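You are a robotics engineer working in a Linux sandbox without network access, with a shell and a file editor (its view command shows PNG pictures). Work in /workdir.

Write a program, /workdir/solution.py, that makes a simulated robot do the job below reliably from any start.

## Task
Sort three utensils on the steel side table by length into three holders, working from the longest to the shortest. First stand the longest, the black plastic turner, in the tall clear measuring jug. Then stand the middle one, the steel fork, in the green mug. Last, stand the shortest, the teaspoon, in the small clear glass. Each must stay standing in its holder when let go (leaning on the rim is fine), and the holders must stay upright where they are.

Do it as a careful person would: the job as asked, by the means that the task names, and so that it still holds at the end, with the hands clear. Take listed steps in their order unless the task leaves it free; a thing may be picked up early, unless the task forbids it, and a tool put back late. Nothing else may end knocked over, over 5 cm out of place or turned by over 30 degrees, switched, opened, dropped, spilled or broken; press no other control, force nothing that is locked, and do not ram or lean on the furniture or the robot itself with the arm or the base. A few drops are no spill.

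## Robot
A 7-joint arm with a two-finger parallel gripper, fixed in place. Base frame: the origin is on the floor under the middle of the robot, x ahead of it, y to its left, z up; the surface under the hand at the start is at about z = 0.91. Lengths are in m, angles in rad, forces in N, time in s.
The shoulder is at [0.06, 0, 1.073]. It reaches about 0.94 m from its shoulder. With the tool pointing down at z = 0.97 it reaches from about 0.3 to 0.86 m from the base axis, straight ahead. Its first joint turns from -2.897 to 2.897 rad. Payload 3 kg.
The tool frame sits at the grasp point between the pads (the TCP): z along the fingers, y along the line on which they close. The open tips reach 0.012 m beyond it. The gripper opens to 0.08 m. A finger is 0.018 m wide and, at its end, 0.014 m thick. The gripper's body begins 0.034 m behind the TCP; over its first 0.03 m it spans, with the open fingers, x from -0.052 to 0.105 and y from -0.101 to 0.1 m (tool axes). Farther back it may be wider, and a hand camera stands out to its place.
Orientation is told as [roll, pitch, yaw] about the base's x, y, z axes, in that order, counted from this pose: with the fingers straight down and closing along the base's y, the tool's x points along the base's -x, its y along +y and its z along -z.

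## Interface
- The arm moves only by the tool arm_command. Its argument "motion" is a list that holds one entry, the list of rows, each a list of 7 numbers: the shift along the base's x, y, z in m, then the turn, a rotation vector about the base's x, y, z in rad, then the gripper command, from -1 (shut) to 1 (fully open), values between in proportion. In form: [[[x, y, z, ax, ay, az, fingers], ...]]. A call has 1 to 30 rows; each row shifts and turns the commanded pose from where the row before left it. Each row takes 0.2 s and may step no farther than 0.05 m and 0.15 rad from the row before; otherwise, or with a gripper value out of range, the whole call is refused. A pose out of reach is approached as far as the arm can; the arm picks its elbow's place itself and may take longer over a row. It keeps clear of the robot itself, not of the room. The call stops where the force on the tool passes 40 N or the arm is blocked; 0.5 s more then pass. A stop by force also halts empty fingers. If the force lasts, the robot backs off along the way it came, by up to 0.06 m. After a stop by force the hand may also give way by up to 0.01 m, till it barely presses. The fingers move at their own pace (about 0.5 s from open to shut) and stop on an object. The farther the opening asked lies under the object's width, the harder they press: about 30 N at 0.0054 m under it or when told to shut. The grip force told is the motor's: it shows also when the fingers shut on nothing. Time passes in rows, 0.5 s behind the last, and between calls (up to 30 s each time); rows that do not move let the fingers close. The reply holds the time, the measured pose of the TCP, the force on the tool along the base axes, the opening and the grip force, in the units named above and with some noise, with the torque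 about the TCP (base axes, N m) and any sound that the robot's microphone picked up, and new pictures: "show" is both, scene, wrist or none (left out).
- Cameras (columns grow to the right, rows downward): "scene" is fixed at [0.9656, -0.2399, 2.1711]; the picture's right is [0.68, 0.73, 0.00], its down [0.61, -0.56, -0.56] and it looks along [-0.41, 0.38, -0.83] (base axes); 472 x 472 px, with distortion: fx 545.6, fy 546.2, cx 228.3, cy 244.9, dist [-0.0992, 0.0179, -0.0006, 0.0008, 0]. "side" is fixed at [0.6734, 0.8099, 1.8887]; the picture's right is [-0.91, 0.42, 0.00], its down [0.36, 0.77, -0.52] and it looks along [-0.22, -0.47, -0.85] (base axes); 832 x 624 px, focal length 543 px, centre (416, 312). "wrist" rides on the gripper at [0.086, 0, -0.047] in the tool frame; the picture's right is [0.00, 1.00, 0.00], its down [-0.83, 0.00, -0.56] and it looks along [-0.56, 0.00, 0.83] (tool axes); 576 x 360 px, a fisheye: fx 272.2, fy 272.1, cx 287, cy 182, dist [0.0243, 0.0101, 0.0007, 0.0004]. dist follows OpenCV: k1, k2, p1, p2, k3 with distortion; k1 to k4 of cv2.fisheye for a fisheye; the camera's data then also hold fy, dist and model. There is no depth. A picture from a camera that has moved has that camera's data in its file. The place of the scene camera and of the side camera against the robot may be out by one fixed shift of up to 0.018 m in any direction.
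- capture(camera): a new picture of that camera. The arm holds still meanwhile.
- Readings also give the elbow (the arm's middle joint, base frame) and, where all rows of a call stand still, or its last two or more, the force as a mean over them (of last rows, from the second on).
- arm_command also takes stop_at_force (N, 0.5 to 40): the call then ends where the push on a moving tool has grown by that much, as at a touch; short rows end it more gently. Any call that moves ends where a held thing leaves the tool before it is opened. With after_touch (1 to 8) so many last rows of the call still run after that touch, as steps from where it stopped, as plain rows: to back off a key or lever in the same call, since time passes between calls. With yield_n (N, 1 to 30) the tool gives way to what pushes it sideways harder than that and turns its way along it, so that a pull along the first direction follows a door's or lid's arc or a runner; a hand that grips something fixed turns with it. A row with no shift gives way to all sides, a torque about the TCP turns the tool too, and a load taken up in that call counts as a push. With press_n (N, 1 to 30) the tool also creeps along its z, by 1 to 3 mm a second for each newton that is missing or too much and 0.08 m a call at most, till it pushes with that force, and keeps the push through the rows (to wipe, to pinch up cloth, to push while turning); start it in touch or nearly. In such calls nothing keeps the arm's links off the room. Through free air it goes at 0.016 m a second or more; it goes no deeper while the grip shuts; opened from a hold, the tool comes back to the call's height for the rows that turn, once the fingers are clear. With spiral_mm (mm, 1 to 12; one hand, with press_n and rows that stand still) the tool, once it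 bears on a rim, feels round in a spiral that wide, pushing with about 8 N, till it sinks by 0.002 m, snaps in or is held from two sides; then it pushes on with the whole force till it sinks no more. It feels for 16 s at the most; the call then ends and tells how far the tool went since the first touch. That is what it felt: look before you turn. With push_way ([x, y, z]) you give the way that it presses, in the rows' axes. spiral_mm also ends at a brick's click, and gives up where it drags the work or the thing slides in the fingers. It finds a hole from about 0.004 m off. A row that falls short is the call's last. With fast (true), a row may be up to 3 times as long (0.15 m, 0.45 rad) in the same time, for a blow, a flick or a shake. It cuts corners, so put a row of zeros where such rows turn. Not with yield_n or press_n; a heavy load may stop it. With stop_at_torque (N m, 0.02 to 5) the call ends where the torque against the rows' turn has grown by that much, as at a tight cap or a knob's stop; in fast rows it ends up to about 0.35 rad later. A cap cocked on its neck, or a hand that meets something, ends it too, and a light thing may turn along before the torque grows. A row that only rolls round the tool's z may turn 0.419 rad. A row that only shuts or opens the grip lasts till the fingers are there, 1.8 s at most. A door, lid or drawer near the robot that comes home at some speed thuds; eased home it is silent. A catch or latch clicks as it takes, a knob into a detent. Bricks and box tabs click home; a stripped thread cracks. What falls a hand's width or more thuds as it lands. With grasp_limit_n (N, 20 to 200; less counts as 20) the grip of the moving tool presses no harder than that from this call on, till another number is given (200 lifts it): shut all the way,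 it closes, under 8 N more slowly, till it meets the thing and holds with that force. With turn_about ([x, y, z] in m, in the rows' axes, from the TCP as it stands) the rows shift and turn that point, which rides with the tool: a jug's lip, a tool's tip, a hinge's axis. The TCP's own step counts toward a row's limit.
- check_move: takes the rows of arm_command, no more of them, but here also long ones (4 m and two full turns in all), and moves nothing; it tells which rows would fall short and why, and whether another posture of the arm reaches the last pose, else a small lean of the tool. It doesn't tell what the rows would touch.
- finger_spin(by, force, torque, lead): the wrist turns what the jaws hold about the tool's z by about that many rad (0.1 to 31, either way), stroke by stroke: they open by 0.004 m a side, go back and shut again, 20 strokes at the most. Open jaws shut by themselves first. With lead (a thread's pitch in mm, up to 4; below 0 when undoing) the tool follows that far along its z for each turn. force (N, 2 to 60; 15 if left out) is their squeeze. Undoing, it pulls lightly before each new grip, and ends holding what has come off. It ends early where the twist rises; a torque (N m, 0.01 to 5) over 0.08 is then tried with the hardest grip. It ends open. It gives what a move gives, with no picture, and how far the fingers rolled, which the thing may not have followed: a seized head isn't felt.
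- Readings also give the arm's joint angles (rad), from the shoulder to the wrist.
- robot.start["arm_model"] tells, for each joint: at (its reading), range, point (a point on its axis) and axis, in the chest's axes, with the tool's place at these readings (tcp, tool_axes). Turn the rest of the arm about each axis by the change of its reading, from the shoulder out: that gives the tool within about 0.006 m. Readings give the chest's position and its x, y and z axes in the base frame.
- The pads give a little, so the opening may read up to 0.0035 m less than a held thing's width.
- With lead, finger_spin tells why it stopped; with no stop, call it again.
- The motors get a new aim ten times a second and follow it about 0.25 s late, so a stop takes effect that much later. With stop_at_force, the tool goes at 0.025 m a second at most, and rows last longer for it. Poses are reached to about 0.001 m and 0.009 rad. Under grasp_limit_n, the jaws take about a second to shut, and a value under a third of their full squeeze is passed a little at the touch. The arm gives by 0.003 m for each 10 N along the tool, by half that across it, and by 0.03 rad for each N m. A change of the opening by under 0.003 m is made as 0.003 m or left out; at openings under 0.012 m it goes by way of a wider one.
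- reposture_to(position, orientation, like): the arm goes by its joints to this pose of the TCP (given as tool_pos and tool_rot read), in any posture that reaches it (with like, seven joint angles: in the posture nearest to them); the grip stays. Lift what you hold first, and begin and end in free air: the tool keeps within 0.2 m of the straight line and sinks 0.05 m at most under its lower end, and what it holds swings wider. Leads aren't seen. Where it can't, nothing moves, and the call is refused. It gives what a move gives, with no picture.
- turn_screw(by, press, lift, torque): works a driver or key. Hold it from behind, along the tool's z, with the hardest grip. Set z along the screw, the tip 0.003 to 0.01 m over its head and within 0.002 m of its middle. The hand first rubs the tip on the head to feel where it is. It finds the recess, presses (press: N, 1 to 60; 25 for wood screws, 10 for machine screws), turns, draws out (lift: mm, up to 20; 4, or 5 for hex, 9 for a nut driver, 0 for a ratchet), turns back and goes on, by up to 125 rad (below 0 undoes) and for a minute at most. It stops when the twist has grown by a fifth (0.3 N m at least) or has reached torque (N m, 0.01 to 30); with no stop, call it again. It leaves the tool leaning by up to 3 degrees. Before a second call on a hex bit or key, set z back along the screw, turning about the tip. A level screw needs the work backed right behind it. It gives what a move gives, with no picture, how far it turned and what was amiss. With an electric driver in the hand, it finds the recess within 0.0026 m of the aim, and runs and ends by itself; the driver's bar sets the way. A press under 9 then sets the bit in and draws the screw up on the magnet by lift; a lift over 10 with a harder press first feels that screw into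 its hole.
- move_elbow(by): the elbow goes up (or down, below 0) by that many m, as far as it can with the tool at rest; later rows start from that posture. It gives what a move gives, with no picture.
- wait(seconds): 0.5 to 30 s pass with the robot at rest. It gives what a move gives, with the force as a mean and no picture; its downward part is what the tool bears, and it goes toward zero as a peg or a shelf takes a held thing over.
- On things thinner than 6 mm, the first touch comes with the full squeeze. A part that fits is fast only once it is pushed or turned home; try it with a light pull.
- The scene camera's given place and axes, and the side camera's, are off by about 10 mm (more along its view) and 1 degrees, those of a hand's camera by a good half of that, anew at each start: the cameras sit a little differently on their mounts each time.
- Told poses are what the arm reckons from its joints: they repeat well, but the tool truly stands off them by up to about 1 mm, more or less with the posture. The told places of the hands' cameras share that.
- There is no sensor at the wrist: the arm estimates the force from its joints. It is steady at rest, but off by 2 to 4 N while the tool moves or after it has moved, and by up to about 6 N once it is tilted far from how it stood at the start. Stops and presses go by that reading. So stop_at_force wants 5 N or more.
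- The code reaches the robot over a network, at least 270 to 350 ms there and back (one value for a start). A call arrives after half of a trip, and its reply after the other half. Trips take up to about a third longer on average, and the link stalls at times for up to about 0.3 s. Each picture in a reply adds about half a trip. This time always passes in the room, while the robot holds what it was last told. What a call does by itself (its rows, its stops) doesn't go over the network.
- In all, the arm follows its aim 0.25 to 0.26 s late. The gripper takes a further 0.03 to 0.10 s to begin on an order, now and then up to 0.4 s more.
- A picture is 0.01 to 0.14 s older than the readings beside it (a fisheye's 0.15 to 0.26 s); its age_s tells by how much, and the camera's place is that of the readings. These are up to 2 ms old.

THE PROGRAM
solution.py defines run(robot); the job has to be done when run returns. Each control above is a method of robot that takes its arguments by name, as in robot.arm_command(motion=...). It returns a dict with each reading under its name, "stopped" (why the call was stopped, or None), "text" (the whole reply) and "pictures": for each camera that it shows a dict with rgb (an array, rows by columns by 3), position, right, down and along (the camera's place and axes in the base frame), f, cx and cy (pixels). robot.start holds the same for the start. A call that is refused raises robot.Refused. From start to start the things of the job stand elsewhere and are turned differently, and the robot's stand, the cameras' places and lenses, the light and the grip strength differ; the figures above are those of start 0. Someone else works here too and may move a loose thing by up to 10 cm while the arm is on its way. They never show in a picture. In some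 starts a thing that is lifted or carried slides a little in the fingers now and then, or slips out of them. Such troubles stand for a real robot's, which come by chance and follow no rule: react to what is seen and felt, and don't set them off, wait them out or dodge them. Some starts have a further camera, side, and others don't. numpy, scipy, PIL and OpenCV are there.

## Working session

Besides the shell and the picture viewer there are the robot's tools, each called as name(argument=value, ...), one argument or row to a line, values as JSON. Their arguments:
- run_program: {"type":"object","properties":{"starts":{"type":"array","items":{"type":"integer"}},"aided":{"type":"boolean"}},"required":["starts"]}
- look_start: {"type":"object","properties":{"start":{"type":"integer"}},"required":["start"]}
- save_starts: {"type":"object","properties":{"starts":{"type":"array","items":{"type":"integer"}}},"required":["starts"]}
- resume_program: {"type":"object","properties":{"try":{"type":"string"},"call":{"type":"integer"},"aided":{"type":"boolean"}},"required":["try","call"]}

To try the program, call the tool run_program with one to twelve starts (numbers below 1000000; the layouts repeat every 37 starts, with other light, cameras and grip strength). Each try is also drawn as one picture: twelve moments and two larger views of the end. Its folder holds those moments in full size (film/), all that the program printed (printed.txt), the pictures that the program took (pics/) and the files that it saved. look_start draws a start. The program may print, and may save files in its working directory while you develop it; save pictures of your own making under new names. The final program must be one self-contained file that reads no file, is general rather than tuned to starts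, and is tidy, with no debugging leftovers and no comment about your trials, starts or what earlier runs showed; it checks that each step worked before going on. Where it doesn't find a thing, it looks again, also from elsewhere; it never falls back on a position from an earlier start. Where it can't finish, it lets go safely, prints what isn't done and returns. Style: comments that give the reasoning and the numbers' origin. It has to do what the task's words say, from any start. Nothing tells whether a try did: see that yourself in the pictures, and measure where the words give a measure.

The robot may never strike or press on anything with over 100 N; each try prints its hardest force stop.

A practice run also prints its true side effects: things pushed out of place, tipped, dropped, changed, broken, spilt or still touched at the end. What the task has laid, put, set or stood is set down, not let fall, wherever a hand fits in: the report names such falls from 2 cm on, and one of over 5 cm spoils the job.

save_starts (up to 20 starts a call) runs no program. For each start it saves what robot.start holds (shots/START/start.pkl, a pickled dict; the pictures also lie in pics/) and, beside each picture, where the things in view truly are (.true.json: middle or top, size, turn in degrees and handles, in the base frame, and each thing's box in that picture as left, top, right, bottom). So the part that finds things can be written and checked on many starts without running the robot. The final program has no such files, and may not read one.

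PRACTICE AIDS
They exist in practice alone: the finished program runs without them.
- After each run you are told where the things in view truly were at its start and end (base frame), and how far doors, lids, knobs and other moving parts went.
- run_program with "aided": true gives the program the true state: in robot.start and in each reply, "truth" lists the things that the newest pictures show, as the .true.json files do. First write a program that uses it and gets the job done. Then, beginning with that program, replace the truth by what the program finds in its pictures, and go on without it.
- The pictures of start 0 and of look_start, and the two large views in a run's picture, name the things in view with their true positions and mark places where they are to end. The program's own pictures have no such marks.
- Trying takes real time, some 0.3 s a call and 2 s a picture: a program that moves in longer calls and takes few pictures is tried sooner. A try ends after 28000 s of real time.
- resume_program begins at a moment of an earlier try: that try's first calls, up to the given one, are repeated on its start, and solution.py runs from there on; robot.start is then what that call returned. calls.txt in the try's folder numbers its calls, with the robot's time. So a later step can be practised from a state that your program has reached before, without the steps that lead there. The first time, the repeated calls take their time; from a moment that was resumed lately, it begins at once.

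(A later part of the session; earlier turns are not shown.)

View /workdir/runs/022_start204/film.png

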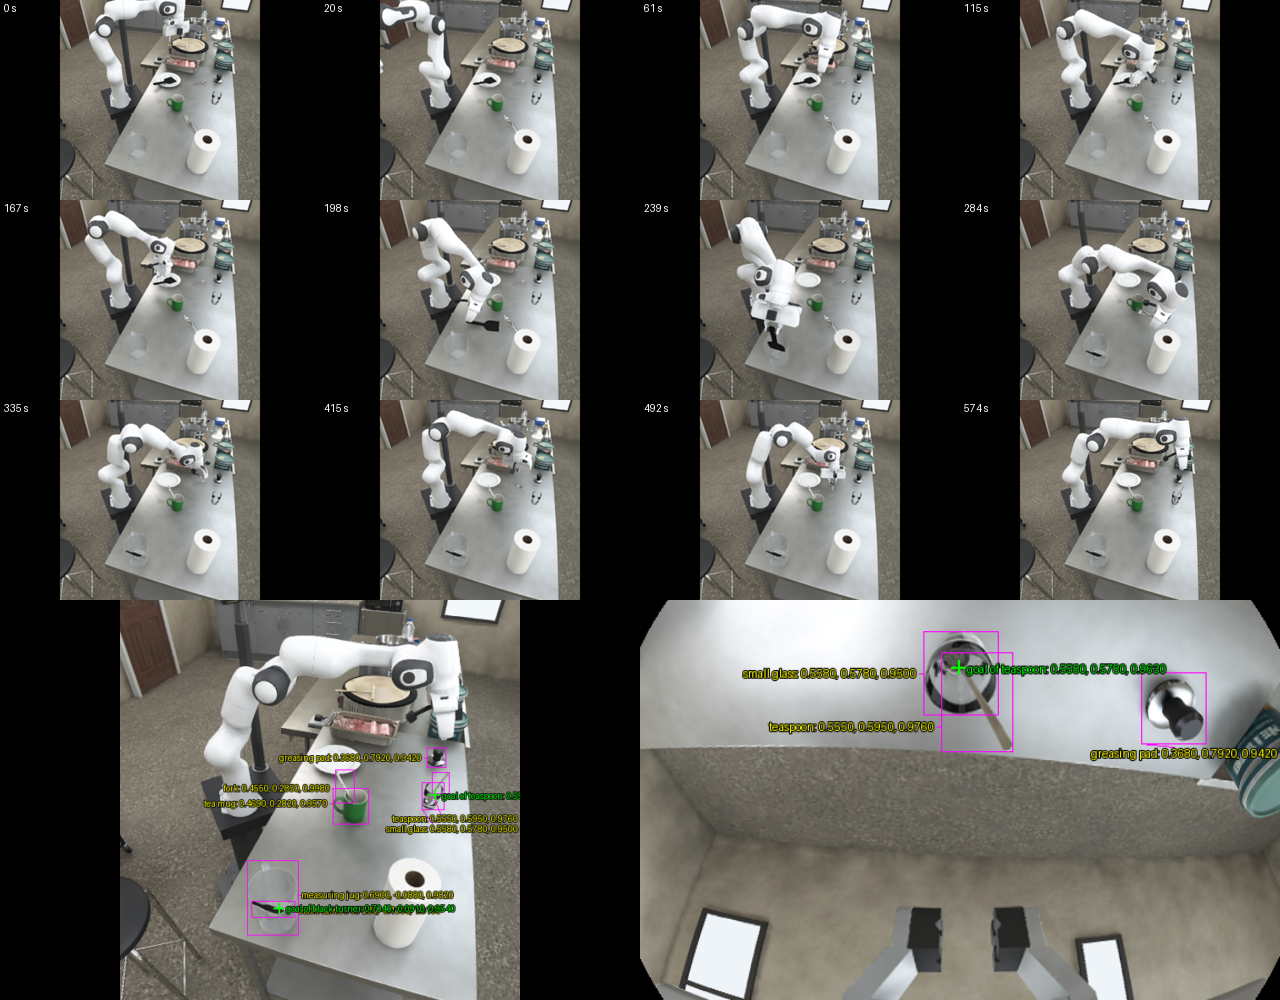

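```bash
cd /workdir/runs/022_start204; ls; ls film; cat printed.txt; sed -n 1,300p calls.txt | cut -c1-170
```

```text
calls.txt
film
film.png
pics
printed.txt
solution.py
00_0s.png
01_20s.png
02_61s.png
03_115s.png
04_167s.png
05_198s.png
06_239s.png
07_284s.png
08_335s.png
09_415s.png
10_492s.png
11_574s.png
Trouble: the utensil slipped out of the fingers.
Trouble: the utensil slipped out of the fingers.
Trouble: the utensil slipped out of the fingers.
Trouble: the utensil slipped out of the fingers.
Trouble: the utensil slipped out of the fingers.
The turner stands in the measuring jug.
The fork stands in the green mug.
The teaspoon stands in the small glass.
1 2.5 s reposture_to
2 4.1 s reposture_to
3 4.4 s capture
4 6.8 s reposture_to
5 8.4 s reposture_to
6 8.8 s capture
7 11.3 s reposture_to
8 12.9 s reposture_to
9 13.3 s capture
10 15.6 s reposture_to
11 17.2 s reposture_to
12 17.5 s capture
13 20.0 s reposture_to
14 21.6 s reposture_to
15 22.0 s capture
16 48.2 s reposture_to
17 50.1 s reposture_to
18 51.6 s reposture_to
19 53.2 s reposture_to
20 54.8 s reposture_to
21 56.1 s reposture_to
22 56.4 s capture
23 59.0 s reposture_to
24 60.9 s reposture_to
25 62.8 s reposture_to
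26 64.0 s reposture_to
27 64.4 s capture
28 67.0 s reposture_to
29 69.0 s reposture_to
30 70.9 s reposture_to
31 72.0 s reposture_to
32 72.4 s capture
33 96.2 s reposture_to
34 97.5 s reposture_to
35 97.8 s capture
36 114.9 s reposture_to
37 116.4 s reposture_to
38 117.8 s reposture_to
39 118.1 s capture
40 143.2 s reposture_to
41 145.2 s reposture_to
42 147.2 s reposture_to
43 147.6 s capture
44 157.7 s arm_command
45 160.5 s reposture_to
46 162.6 s reposture_to
47 164.6 s reposture_to
48 166.6 s reposture_to
49 167.0 s capture
50 169.8 s arm_command
51 170.1 s capture
52 173.6 s arm_command
53 175.1 s arm_command
54 177.1 s arm_command
55 181.7 s reposture_to
56 183.1 s reposture_to
57 184.9 s reposture_to
58 186.2 s reposture_to
59 187.4 s reposture_to
60 189.0 s reposture_to
61 190.2 s reposture_to
62 191.7 s arm_command
63 194.8 s arm_command
64 196.3 s arm_command
65 198.2 s arm_command
66 200.9 s arm_command
67 203.2 s reposture_to
68 205.2 s reposture_to
69 207.2 s reposture_to
70 208.5 s reposture_to
71 208.9 s capture
72 211.4 s arm_command
73 211.8 s capture
74 215.9 s arm_command
75 217.3 s arm_command
76 219.1 s arm_command
77 222.7 s reposture_to
78 224.5 s reposture_to
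79 224.9 s capture
80 228.3 s reposture_to
81 229.7 s reposture_to
82 231.0 s reposture_to
83 231.4 s capture
84 239.5 s arm_command
85 239.8 s capture
86 247.1 s arm_command
87 247.6 s capture
88 249.4 s arm_command
89 251.1 s arm_command
90 253.4 s reposture_to
91 253.9 s capture
92 256.9 s reposture_to
93 258.3 s reposture_to
94 258.8 s capture
95 262.3 s arm_command
96 264.3 s reposture_to
97 265.8 s reposture_to
98 268.1 s reposture_to
99 269.5 s reposture_to
100 269.9 s capture
101 273.5 s arm_command
102 273.9 s capture
103 278.0 s arm_command
104 279.6 s arm_command
105 281.3 s arm_command
106 284.5 s reposture_to
107 286.4 s reposture_to
108 288.3 s reposture_to
109 290.3 s reposture_to
110 292.3 s reposture_to
111 293.6 s reposture_to
112 294.0 s capture
113 298.6 s reposture_to
114 299.9 s reposture_to
115 300.2 s capture
116 306.9 s arm_command
117 307.3 s capture
118 313.1 s arm_command
119 313.5 s capture
120 315.3 s arm_command
121 317.1 s arm_command
122 319.8 s reposture_to
123 320.9 s reposture_to
124 321.2 s capture
125 324.6 s reposture_to
126 325.8 s reposture_to
127 326.1 s capture
128 329.9 s arm_command
129 331.9 s reposture_to
130 333.4 s reposture_to
131 335.1 s reposture_to
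132 335.4 s capture
133 337.7 s arm_command
134 338.1 s capture
135 341.7 s arm_command
136 343.2 s arm_command
137 345.0 s arm_command
138 346.5 s arm_command
139 348.0 s arm_command
140 350.8 s reposture_to
141 352.8 s reposture_to
142 354.9 s reposture_to
143 356.9 s reposture_to
144 357.2 s capture
145 360.2 s reposture_to
146 360.7 s capture
147 364.1 s reposture_to
148 364.5 s capture
149 369.3 s arm_command
150 371.5 s reposture_to
151 373.4 s reposture_to
152 375.3 s reposture_to
153 376.6 s reposture_to
154 376.9 s capture
155 379.3 s arm_command
156 379.7 s capture
157 383.6 s arm_command
158 385.0 s arm_command
159 386.8 s arm_command
160 390.2 s reposture_to
161 391.8 s arm_command
162 393.2 s arm_command
163 395.9 s reposture_to
164 397.9 s reposture_to
165 399.8 s reposture_to
166 401.4 s reposture_to
167 401.8 s capture
168 405.1 s reposture_to
169 405.5 s capture
170 409.7 s reposture_to
171 410.1 s capture
172 415.1 s arm_command
173 417.4 s reposture_to
174 418.7 s reposture_to
175 419.1 s capture
176 421.4 s arm_command
177 421.8 s capture
178 425.7 s arm_command
179 427.1 s arm_command
180 428.8 s arm_command
181 430.3 s arm_command
182 431.8 s arm_command
183 434.5 s reposture_to
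184 436.5 s reposture_to
185 436.9 s capture
186 439.9 s reposture_to
187 440.3 s capture
188 443.6 s reposture_to
189 444.0 s capture
190 448.1 s arm_command
191 450.1 s reposture_to
192 451.5 s reposture_to
193 451.9 s capture
194 454.3 s arm_command
195 454.7 s capture
196 458.5 s arm_command
197 459.9 s arm_command
198 461.6 s arm_command
199 464.9 s reposture_to
200 466.3 s arm_command
201 467.8 s arm_command
202 470.4 s reposture_to
203 472.0 s reposture_to
204 472.3 s capture
205 475.0 s reposture_to
206 475.4 s capture
207 478.7 s reposture_to
208 479.1 s capture
209 483.6 s arm_command
210 485.7 s reposture_to
211 486.1 s capture
212 488.4 s arm_command
213 488.8 s capture
214 492.5 s arm_command
215 493.9 s arm_command
216 495.6 s arm_command
217 499.1 s reposture_to
218 500.6 s arm_command
219 502.1 s arm_command
220 504.4 s reposture_to
221 504.7 s capture
222 507.5 s reposture_to
223 507.9 s capture
224 511.1 s reposture_to
225 511.5 s capture
226 515.5 s arm_command
227 517.9 s reposture_to
228 519.6 s reposture_to
229 520.0 s capture
230 522.6 s arm_command
231 523.0 s capture
232 526.9 s arm_command
233 528.4 s arm_command
234 530.2 s arm_command
235 533.2 s reposture_to
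236 535.0 s reposture_to
237 536.8 s reposture_to
238 538.0 s reposture_to
239 538.4 s capture
240 542.2 s reposture_to
241 544.0 s reposture_to
242 544.3 s capture
243 550.1 s arm_command
244 550.6 s capture
245 555.7 s arm_command
246 556.0 s capture
247 557.9 s arm_command
248 559.5 s arm_command
249 562.0 s reposture_to
250 563.7 s reposture_to
251 564.1 s capture
252 567.1 s reposture_to
253 569.2 s reposture_to
254 570.4 s reposture_to
255 570.8 s capture
256 574.0 s arm_command
```

```bash
cd /workdir/runs/022_start204; ls pics | tr '\n' ' '; echo; cd /workdir; sed -n 420,800p solution.py
```

```text
000_scene.json 000_scene.png 000_side.json 000_side.png 000_wrist.json 000_wrist.png 003_wrist.json 003_wrist.png 007_wrist.json 007_wrist.png 011_wrist.json 011_wrist.png 014_wrist.json 014_wrist.png 018_wrist.json 018_wrist.png 027_wrist.json 027_wrist.png 033_wrist.json 033_wrist.png 039_wrist.json 039_wrist.png 044_wrist.json 044_wrist.png 049_wrist.json 049_wrist.png 054_wrist.json 054_wrist.png 062_wrist.json 062_wrist.png 064_wrist.json 064_wrist.png 087_wrist.json 087_wrist.png 090_wrist.json 090_wrist.png 097_wrist.json 097_wrist.png 101_wrist.json 101_wrist.png 104_wrist.json 104_wrist.png 106_wrist.json 106_wrist.png 111_wrist.json 111_wrist.png 114_wrist.json 114_wrist.png 121_wrist.json 121_wrist.png 123_wrist.json 123_wrist.png 134_wrist.json 134_wrist.png 138_wrist.json 138_wrist.png 140_wrist.json 140_wrist.png 142_wrist.json 142_wrist.png 148_wrist.json 148_wrist.png 151_wrist.json 151_wrist.png 157_wrist.json 157_wrist.png 159_wrist.json 159_wrist.png 170_wrist.json 170_wrist.png 172_wrist.json 172_wrist.png 174_wrist.json 174_wrist.png 181_wrist.json 181_wrist.png 183_wrist.json 183_wrist.png 195_wrist.json 195_wrist.png 197_wrist.json 197_wrist.png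 199_wrist.json 199_wrist.png 204_wrist.json 204_wrist.png 206_wrist.json 206_wrist.png 214_wrist.json 214_wrist.png 217_wrist.json 217_wrist.png 219_wrist.json 219_wrist.png 223_wrist.json 223_wrist.png 225_wrist.json 225_wrist.png 235_wrist.json 235_wrist.png 237_wrist.json 237_wrist.png 239_wrist.json 239_wrist.png 242_wrist.json 242_wrist.png 244_wrist.json 244_wrist.png 253_wrist.json 253_wrist.png 255_wrist.json 255_wrist.png 257_wrist.json 257_wrist.png 262_wrist.json 262_wrist.png 264_wrist.json 264_wrist.png 272_wrist.json 272_wrist.png 275_wrist.json 275_wrist.png 278_wrist.json 278_wrist.png 280_wrist.json 280_wrist.png 285_wrist.json 285_wrist.png 289_wrist.json 289_wrist.png 
        gap = np.minimum(hand_clearance(tools, obstacles, opening, load),
                         np.minimum(gaps(links, obstacles), links[..., 2] - TABLE).min(1) - 0.058)
        # The robot's own column and upper arm, as rods of 0.085 m radius.
        balls = np.vstack([HAND_BALLS, load])
        centres = apply(tools, balls[:, :3]) - self.shoulder
        for rod in (-0.35 * UP[None], elbow - self.shoulder):
            along = np.clip((centres @ rod[:, :, None]) / (rod ** 2).sum(1)[:, None, None], 0, 1)
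            gap = np.minimum(gap, (norm(centres - along * rod[:, None]) - balls[:, 3]).min(1) - 0.085)
        return gap


def gaps(points, obstacles):
    """Distance from points to the nearest of these blocks."""
    gap = np.full(points.shape[:-1], 1.0)
    for x, y, radius, top, *hollow in obstacles:
        distance = np.sqrt((points[..., 0] - x) ** 2 + (points[..., 1] - y) ** 2)
        aside = np.maximum(distance - radius, hollow[0] - distance) if hollow else distance - radius
        above = points[..., 2] - top
        gap = np.minimum(gap, np.where((aside > 0) & (above > 0), np.sqrt(aside ** 2 + above ** 2),
                                       np.maximum(aside, above)))
    return gap


def hand_clearance(tools, obstacles, opening, load):
    """The least gap round the hand.  Only the fingers and the load are meant to meet the table."""
    balls = np.vstack([HAND_BALLS, finger_balls(opening), load])
    centres = apply(tools, balls[:, :3])
    # The table's height is known exactly, so a gap to it counts as 8 mm more than others.
    over_table = centres[..., :len(HAND_BALLS), 2] - HAND_BALLS[:, 3] - TABLE + 0.008
    return np.minimum((gaps(centres, obstacles) - balls[:, 3]).min(-1), over_table.min(-1))


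NO_LOAD = np.zeros((0, 4))


@dataclass
class Plan:
    """One of several candidate moves: its tool poses, the postures there, and its cost."""
    index: int
    tools: np.ndarray
    joints: np.ndarray
    cost: float


def plan_moves(arm, joints_now, moves, costs, obstacles, opening, load=NO_LOAD, most=60):
    """Plans for the candidate moves that the arm can make, the cheapest first.

    A move is a list of tool poses along a line; the first is the most hemmed in and the last
    is the one in free air, where the arm arrives.
    """
    def crowding(gap):
        # 4 mm is about what the places are good to; a gap under 30 mm is taken only at need.
        return np.where(gap < 0.004, np.inf, 3 * np.clip(1 - gap / 0.03, 0, None) ** 2)

    # The costly search for postures is spent on the moves that look best without it.
    rough = costs + arm.overreach(moves).max(1)
    tried = np.flatnonzero(np.isfinite(rough))
    rough[tried] += crowding(hand_clearance(moves[tried], obstacles, opening, load).min(1))
    tried = np.argsort(rough)[:min(most, np.isfinite(rough).sum())]
    if not len(tried):
        return []
    joints = arm.seeds(moves[tried, 0])
    tried, joints = np.repeat(tried, joints.shape[1]), joints.reshape(-1, 7)
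    postures, strain, gap = [], 0, 1
    for key in range(moves.shape[1]):
        joints, miss = arm.solve(moves[tried, key], joints, settle=0 if key else 25)
        postures.append(joints)
        strain = np.maximum(strain, np.where(miss < 5e-4, arm.strain(joints), np.inf))
        gap = np.minimum(gap, arm.clearance(joints, obstacles, opening, load))
    total = costs[tried] + strain + crowding(gap) + 0.1 * np.abs(joints - joints_now).sum(1)
    postures, plans = np.stack(postures, 1), {}
    for k in np.argsort(total)[:np.isfinite(total).sum()]:
        plans.setdefault(tried[k], Plan(tried[k], moves[tried[k]], postures[k], total[k]))
    return list(plans.values())


# ---------------------------------------------------------------- moving

HAND_DOWN = about("y", np.pi)  # the tool at roll, pitch and yaw 0


class Body:
    """Moves the robot and keeps its newest readings."""

    def __init__(self, robot):
        self.robot, self.arm = robot, Arm(robot.start)
        self.opening = robot.start["grip_width"]  # as last asked
        self.load = NO_LOAD
        self.note(robot.start)

    def note(self, reply):
        self.joints, self.width = np.array(reply["joint angles"]), reply["grip_width"]
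        self.tool = pose(reply["tool_pos"], Rotation.from_euler("xyz", reply["tool_rot"]).as_rotvec()) @ HAND_DOWN
        self.stopped = reply["stopped"]

    def gripping(self):
        # Empty fingers close to 0, and the thinnest handle is 1.3 mm thick even on its edge.
        return self.opening == 0 and self.width > 0.0006

    def rows(self, rows, **options):
        fingers = self.opening / 0.04 - 1
        self.note(self.robot.arm_command(motion=[[[*map(float, row), fingers] for row in rows]], **options))

    def grip(self, opening):
        self.opening = opening
        self.rows(np.zeros((2, 6)))

    def slide(self, goal, step=0.02, ease=1, **options):
        """Goes straight to a pose, or till something stops the tool; with `ease` 2 it slows down evenly."""
        shift, turn = goal[:3, 3] - self.tool[:3, 3], turn_between(self.tool, goal)
        count = int(np.clip(ease * max(norm(shift) / step, norm(turn) / 0.1) + 1, 1, 30))
        self.rows(np.outer(-np.diff(np.linspace(1, 0, count + 1) ** ease), np.hstack([shift, turn])), **options)

    def feel(self, goal):
        """Goes to a pose, slowest where a touch is due, and stops at 7 N: just over the reading's own error."""
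        self.slide(goal, step=0.005, ease=2, stop_at_force=7)

    def check(self, goal):
        if len(self.load) and not self.gripping():
            raise Trouble("the utensil slipped out of the fingers")
        if self.stopped or norm(goal[:3, 3] - self.tool[:3, 3]) > 0.005:
            raise Trouble(self.stopped or "the arm fell short of its goal")

    def go(self, goal):
        self.slide(goal)
        self.check(goal)

    def room(self, postures, obstacles):
        return self.arm.clearance(postures, obstacles, self.opening, self.load)

    def can_slide(self, goal, obstacles):
        """Whether a shift to this pose is in easy reach and, once it has begun, leaves 15 mm of room."""
        joints, miss = self.arm.solve(np.linspace(self.tool, goal, 5)[1:], np.tile(self.joints, (4, 1)))
        return (miss.max() < 0.002 and np.isfinite(self.arm.strain(joints)).all()
                and self.room(joints, obstacles).min() > 0.015)

    def route(self, joints, obstacles, risk):
        """Postures that lead to this one, as low and as straight as the room allows.

        The joints give the hand's turn on the way, and the TCP is held to a line that may rise
        and bow.  A load is led where `risk` tells that it would land best if it slipped.
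        """
        ends = np.array([self.joints, joints])
        start, end = self.arm.forward(ends)[0][:, :3, 3]
        rise, bow = combinations((0, 0.03, 0.06, 0.1, 0.15, 0.2, 0.27), (0, -0.06, 0.06, -0.14, 0.14))[..., None, None]
        share = np.linspace(0, 1, 33)[:, None]
        across = np.clip((share - rise / 2) / (1 - rise), 0, 1)  # a high way starts and ends straight up
        hump = np.minimum(1, 4 * np.minimum(share, 1 - share))
        points = (start + across * (end - start) + rise * hump * UP
                  + bow * np.sin(np.pi * across) * heading(bearing(end - start) + np.pi / 2))
        radial = (points - self.arm.shoulder) * [1, 1, 0]
        points += hump * unit(radial) * np.clip(0.33 - norm(radial), 0, None)[..., None]  # round the column
        routes = self.arm.bend((ends[0] + across * (ends[1] - ends[0])).reshape(-1, 7), points.reshape(-1, 3))
        gap = self.room(routes, obstacles).reshape(len(points), -1)
        tools = self.arm.forward(routes)[0].reshape(len(points), -1, 4, 4)
        # Ask for 30 mm of room, but near either end for little more than it has itself.
        need = (gap[0, [0, -1]] - 0.003 + 0.12 * norm(tools[..., None, :3, 3] - [start, end])).min(-1)
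        lack = np.clip(np.minimum(need, 0.03) - gap, 0, None).max(1)
        lengths = norm(np.diff(tools[..., :3, 3], axis=1))
        if len(self.load):
            lengths *= 1 + 2 * risk(apply(tools[:, 1:], self.load[:, :3].mean(0)[None])[..., 0, :])
        cost = 60 * lack + lengths.sum(1)
        best = cost.argmin()
        if lack[best] > 0.015:
            raise NoWay("there is no clear way for the arm")
        return routes.reshape(len(points), -1, 7)[best]

    def travel(self, goal, joints, obstacles, risk):
        """Follows a route in hops so short that the joints' straight way stays within 8 mm of it."""
        route, at = self.route(joints, obstacles, risk), 0
        tools = self.arm.forward(route)[0]
        tools[-1] = goal
        while at < len(route) - 1:
            to = at + 1
            while to < len(route) - 1 and np.abs(route[to + 1] - route[at]).max() < 0.7:
                cut = self.arm.forward(np.linspace(route[at], route[to + 1], to + 2 - at))[0]
                if norm(cut[:, :3, 3] - tools[at:to + 2, :3, 3]).max() > 0.008:
                    break
                to += 1
            angles = Rotation.from_matrix((tools[to] @ HAND_DOWN)[:3, :3]).as_euler("xyz")
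            try:
                self.note(self.robot.reposture_to(position=tools[to, :3, 3].tolist(),
                                                  orientation=angles.tolist(), like=route[to].tolist()))
            except self.robot.Refused:
                self.slide(tools[to])  # a hop is short enough to be made by rows as well
            self.check(tools[to])
            at = to


# ---------------------------------------------------------------- pictures

CELL = 0.004  # of the grids on which things are searched for: under the thinnest handle's width


def edge_field(rgb):
    """Each pixel's edge as a complex number: about 1 long on a clear edge, at twice its normal's angle.

    Doubling the angle makes bright-on-dark and dark-on-bright the same, as steel and glass need,
    and lets the edges of a speckled floor cancel.
    """
    logs = np.log(rgb.astype(np.float32) + 20)
    grey = logs.mean(2)
    # Colour is grainier than brightness, so it is smoothed more and counts for less.
    layers = (cv2.GaussianBlur(grey, (0, 0), 0.7), 0.7 * cv2.GaussianBlur(logs[..., 1] - grey, (0, 0), 1.2))
    slopes = [(cv2.Sobel(layer, -1, 1, 0) + 1j * cv2.Sobel(layer, -1, 0, 1)) / 8 for layer in layers]
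    power = sum(np.abs(slope) ** 2 for slope in slopes)
    # An edge must stand out from the grain and the shading around it; among edges, all count alike.
    usual = cv2.medianBlur(np.uint8(np.clip(np.sqrt(power) * 4000, 0, 255)), 21) / np.float32(4000)
    return sum(slope ** 2 for slope in slopes) / (cv2.dilate(power, np.ones((3, 3))) + (2 * usual + 0.003) ** 2)


def glint_field(rgb, size):
    """From 0 to 1, how far each pixel is from the median of so many around it.

    Polished steel mirrors the room and so stands out all over, while the table, its shading and
    even its straight edge all follow their median.
    """
    grey = np.uint8(rgb.mean(2))
    median = cv2.medianBlur(grey, int(np.clip(size, 15, 151)) | 1)
    departure = np.abs(np.log((cv2.GaussianBlur(np.float32(grey), (0, 0), 0.6) + 20) / (np.float32(median) + 20)))
    return departure / (departure + 0.06)  # 6 % is well over the cameras' grain


def layers(values):
    """Complex numbers as the pairs of real ones that OpenCV works on."""
    return np.ascontiguousarray(values, np.complex64)[..., None].view(np.float32)


def sample(image, pixels):
    """The values of a real or complex image at pixels x + iy, and 0 outside it."""
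    where = layers(pixels.reshape(-1, pixels.shape[-1]))
    if np.iscomplexobj(image):
        return cv2.remap(layers(image), where, None, cv2.INTER_LINEAR).view(np.complex64).reshape(pixels.shape)
    return cv2.remap(image, where, None, cv2.INTER_LINEAR).reshape(pixels.shape)


class View:
    """A picture from the hand's camera; pixels are complex numbers x + iy."""

    def __init__(self, picture, tool, width, correction):
        self.told = np.eye(4)
        self.told[:3] = np.column_stack([picture[key] for key in ("right", "down", "along", "position")])
        self.tool, self.width = tool, width
        self.focus, self.centre = (picture["f"], picture["fy"]), complex(picture["cx"], picture["cy"])
        self.lens = picture["dist"]
        self.field = edge_field(picture["rgb"])
        self.glints = glint_field(picture["rgb"], 0.04 * self.focus[0] / (self.told[2, 3] - TABLE))
        self.correct(correction)

    def correct(self, correction):
        """Takes the camera's true place on its mount, and blanks the fingers and the lens's dark rim."""
        self.camera, self.blurred = self.told @ correction, {}
        self.free = np.zeros(self.field.shape, np.float32)
        cv2.circle(self.free, (round(self.centre.real), round(self.centre.imag)), round(1.1 * self.focus[0]), 1, -1)
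        self.free[[0, 1, -2, -1]] = self.free[:, [0, 1, -2, -1]] = 0
        for side in (-1, 1):
            # The pad and the finger behind it, by their ends: from y to y off the pad's face, at z.
            for part in (((-0.001, 0.015, 0.011), (-0.001, 0.017, -0.009)),
                         ((0.006, 0.017, -0.007), (0.015, 0.035, -0.04))):
                self.blank(apply(self.tool, np.array([(x, side * (self.width / 2 + y), z) for *ys, z in part
                                                      for y in ys for x in (-0.011, 0.011)])))

    def blank(self, points):
        """Blanks the convex body between these points, as far as it is in front of the lens."""
        pixels = self.project(points[unit(points - self.camera[:3, 3]) @ self.camera[:3, 2] > 0.2])
        if len(pixels):
            hull = cv2.convexHull(np.int32(np.round(layers(pixels))))
            cv2.fillConvexPoly(self.free, hull, 0)
            cv2.polylines(self.free, [hull], True, 0, thickness=5)  # an edge is about that many pixels wide

    def without(self, places, border=None):
        """The same picture with these things blanked, and all beyond a border if one is given."""
        view = copy.copy(self)
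        view.free, view.blurred = self.free.copy(), {}
        if border is not None:
            ring = [np.int32(np.round(layers(self.project(border))))]
            view.free *= cv2.polylines(cv2.fillPoly(np.zeros_like(self.free), ring, 1), ring, True, 0, thickness=5)
        for shape, place in places.items():
            for solid in shape.solids:
                view.blank(apply(place, solid))
        return view

    def project(self, points, camera=None):
        camera = self.camera if camera is None else camera
        x, y, z = camera[:3, :3].T @ (points.reshape(-1, 3) - camera[:3, 3]).T
        aside = np.sqrt(x * x + y * y) + 1e-9
        angle = np.arctan2(aside, z)
        square = np.minimum(angle * angle, 2)  # the lens's polynomial holds only within the picture
        k1, k2, k3, k4 = self.lens
        scale = angle / aside * (1 + square * (k1 + square * (k2 + square * (k3 + square * k4))))
        return (self.centre + self.focus[0] * scale * x + 1j * (self.focus[1] * scale * y)).reshape(points.shape[:-1])

    def edges(self, blur):
        """The edge field, spread by about that many pixels."""
        blur = 2.0 ** np.round(np.log2(np.clip(blur, 0.5, 16)))
        if blur not in self.blurred:
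            spread = cv2.GaussianBlur(layers(self.field * self.free), (0, 0), blur)
            self.blurred[blur] = spread.view(np.complex64)[..., 0]
        # A thin edge fades as it is spread; this restores its height.
        return self.blurred[blur], np.hypot(1, blur / 0.8)

    def pixels_per_metre(self, point):
        return self.focus[0] / norm(point - self.camera[:3, 3])

    def outline(self, shape, place):
        return shape.outline(eye=(np.linalg.inv(place) @ self.camera)[:3, 3])

    def trace(self, shape, places):
        """An outline's strokes in the picture: their middles, unit normals and lengths in view."""
        ends = self.project(apply(places, self.outline(shape, places[0]).reshape(-1, 3)))
        middles, spans = (ends[:, ::2] + ends[:, 1::2]) / 2, ends[:, 1::2] - ends[:, ::2] + 1e-9
        lengths = np.abs(spans)
        return middles, 1j * spans / lengths, lengths * sample(self.free, middles)

    def overlap(self, shape, places, slack):
        """For each place, the length of outline that lies on edges, give or take `slack` metres."""
        middles, normals, lengths = self.trace(shape, places)
        field, gain = self.edges(slack * self.pixels_per_metre(places[0, :3, 3]))
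        return gain * (lengths * (sample(field, middles) / normals ** 2).real).sum(1), lengths.sum(1)

    def snap(self, shape, place, slack=0.0008):
        """The nearest edge to each stroke: its pixel, normal, strength and the stroke's length in view."""
        middles, normals, lengths = (values[0] for values in self.trace(shape, place[None]))
        reach = max(1.0, slack * self.pixels_per_metre(place[:3, 3]))
        pixels = middles[:, None] + normals[:, None] * np.linspace(-reach, reach, 9)
        strengths = (sample(self.field, pixels) / normals[:, None] ** 2).real
        return pixels[np.arange(len(pixels)), strengths.argmax(1)], normals, strengths.max(1), lengths

    def spread_out(self, grid):
        """A level grid's pixels, their steps along its x and y, and how well each cell is seen."""
        pixels = np.complex64(self.project(grid))
        along_y, along_x = np.gradient(pixels)
        # Far parts count for less, by the pixels that they have for each cell.
        fineness = np.minimum(np.minimum(abs(along_x), abs(along_y)), 5)
        return pixels, along_x, along_y, sample(self.free, pixels) * fineness

    def edges_on(self, grid):
        pixels, along_x, along_y, seen = self.spread_out(grid)
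        field, gain = self.edges(0.4 * CELL * self.focus[0] / (self.camera[2, 3] - TABLE))
        normals = np.sqrt(sample(field, pixels))
        turned = (normals * along_x.conj()).real + 1j * (normals * along_y.conj()).real
        return seen * float(gain) * (abs(normals) * turned / (abs(turned) + 1e-9)) ** 2, seen

    def glints_on(self, grid):
        pixels, _, _, seen = self.spread_out(grid)
        return seen ** 2 * sample(self.glints, pixels), seen ** 2


def agreement(shape, place, views):
    """The share of the outline in view that lies on an edge, and that outline's length in pixels."""
    strengths, lengths = np.hstack([np.array(view.snap(shape, place)[2:]) for view in views])
    return (strengths * lengths).sum() / (lengths.sum() + 20), lengths.sum()


def fit(shape, guess, spread, views, frame=None, rounds=9):
    """The pose near a guess whose outline lies best on the edges of these views.

    `spread` is the guess's doubt in shift and turn along the axes of `frame`.  Each round draws
    poses, keeps the best tenth and draws the next ones like those, on ever sharper edges.
    """
    views = [view for view in views if view.trace(shape, guess[None])[2].sum() > 20]
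    if not views:
        return guess
    frame = pose(guess[:3, 3]) if frame is None else frame
    local, spread = np.linalg.inv(frame) @ guess, np.array(spread)
    draws = np.random.default_rng(0).standard_normal((rounds, 50 * np.count_nonzero(spread), 6)) * (spread > 0)
    draws[:, 0] = 0
    mean, scatter = np.zeros(6), np.eye(6)
    for draw in draws:
        steps = mean + draw @ scatter.T
        places = frame @ pose((steps * spread)[:, :3], (steps * spread)[:, 3:]) @ local
        slack = max(0.0004, 0.3 * norm(apply(places, shape.corners).std(0)).mean())
        on_edges, in_view = np.sum([view.overlap(shape, places, slack) for view in views], 0)
        scores = on_edges / (in_view.mean() + 20) - 0.004 * (steps ** 2).sum(1)
        best = steps[np.argsort(-scores)[:len(steps) // 10]]
        # Some of the old scatter is kept, so that the search does not freeze too early.
        scatter = np.linalg.cholesky(0.85 * np.cov(best.T) + 0.15 * scatter @ scatter.T + 1e-12 * np.eye(6))
        mean = best.mean(0)
    return frame @ pose((mean * spread)[:3], (mean * spread)[3:]) @ local
```

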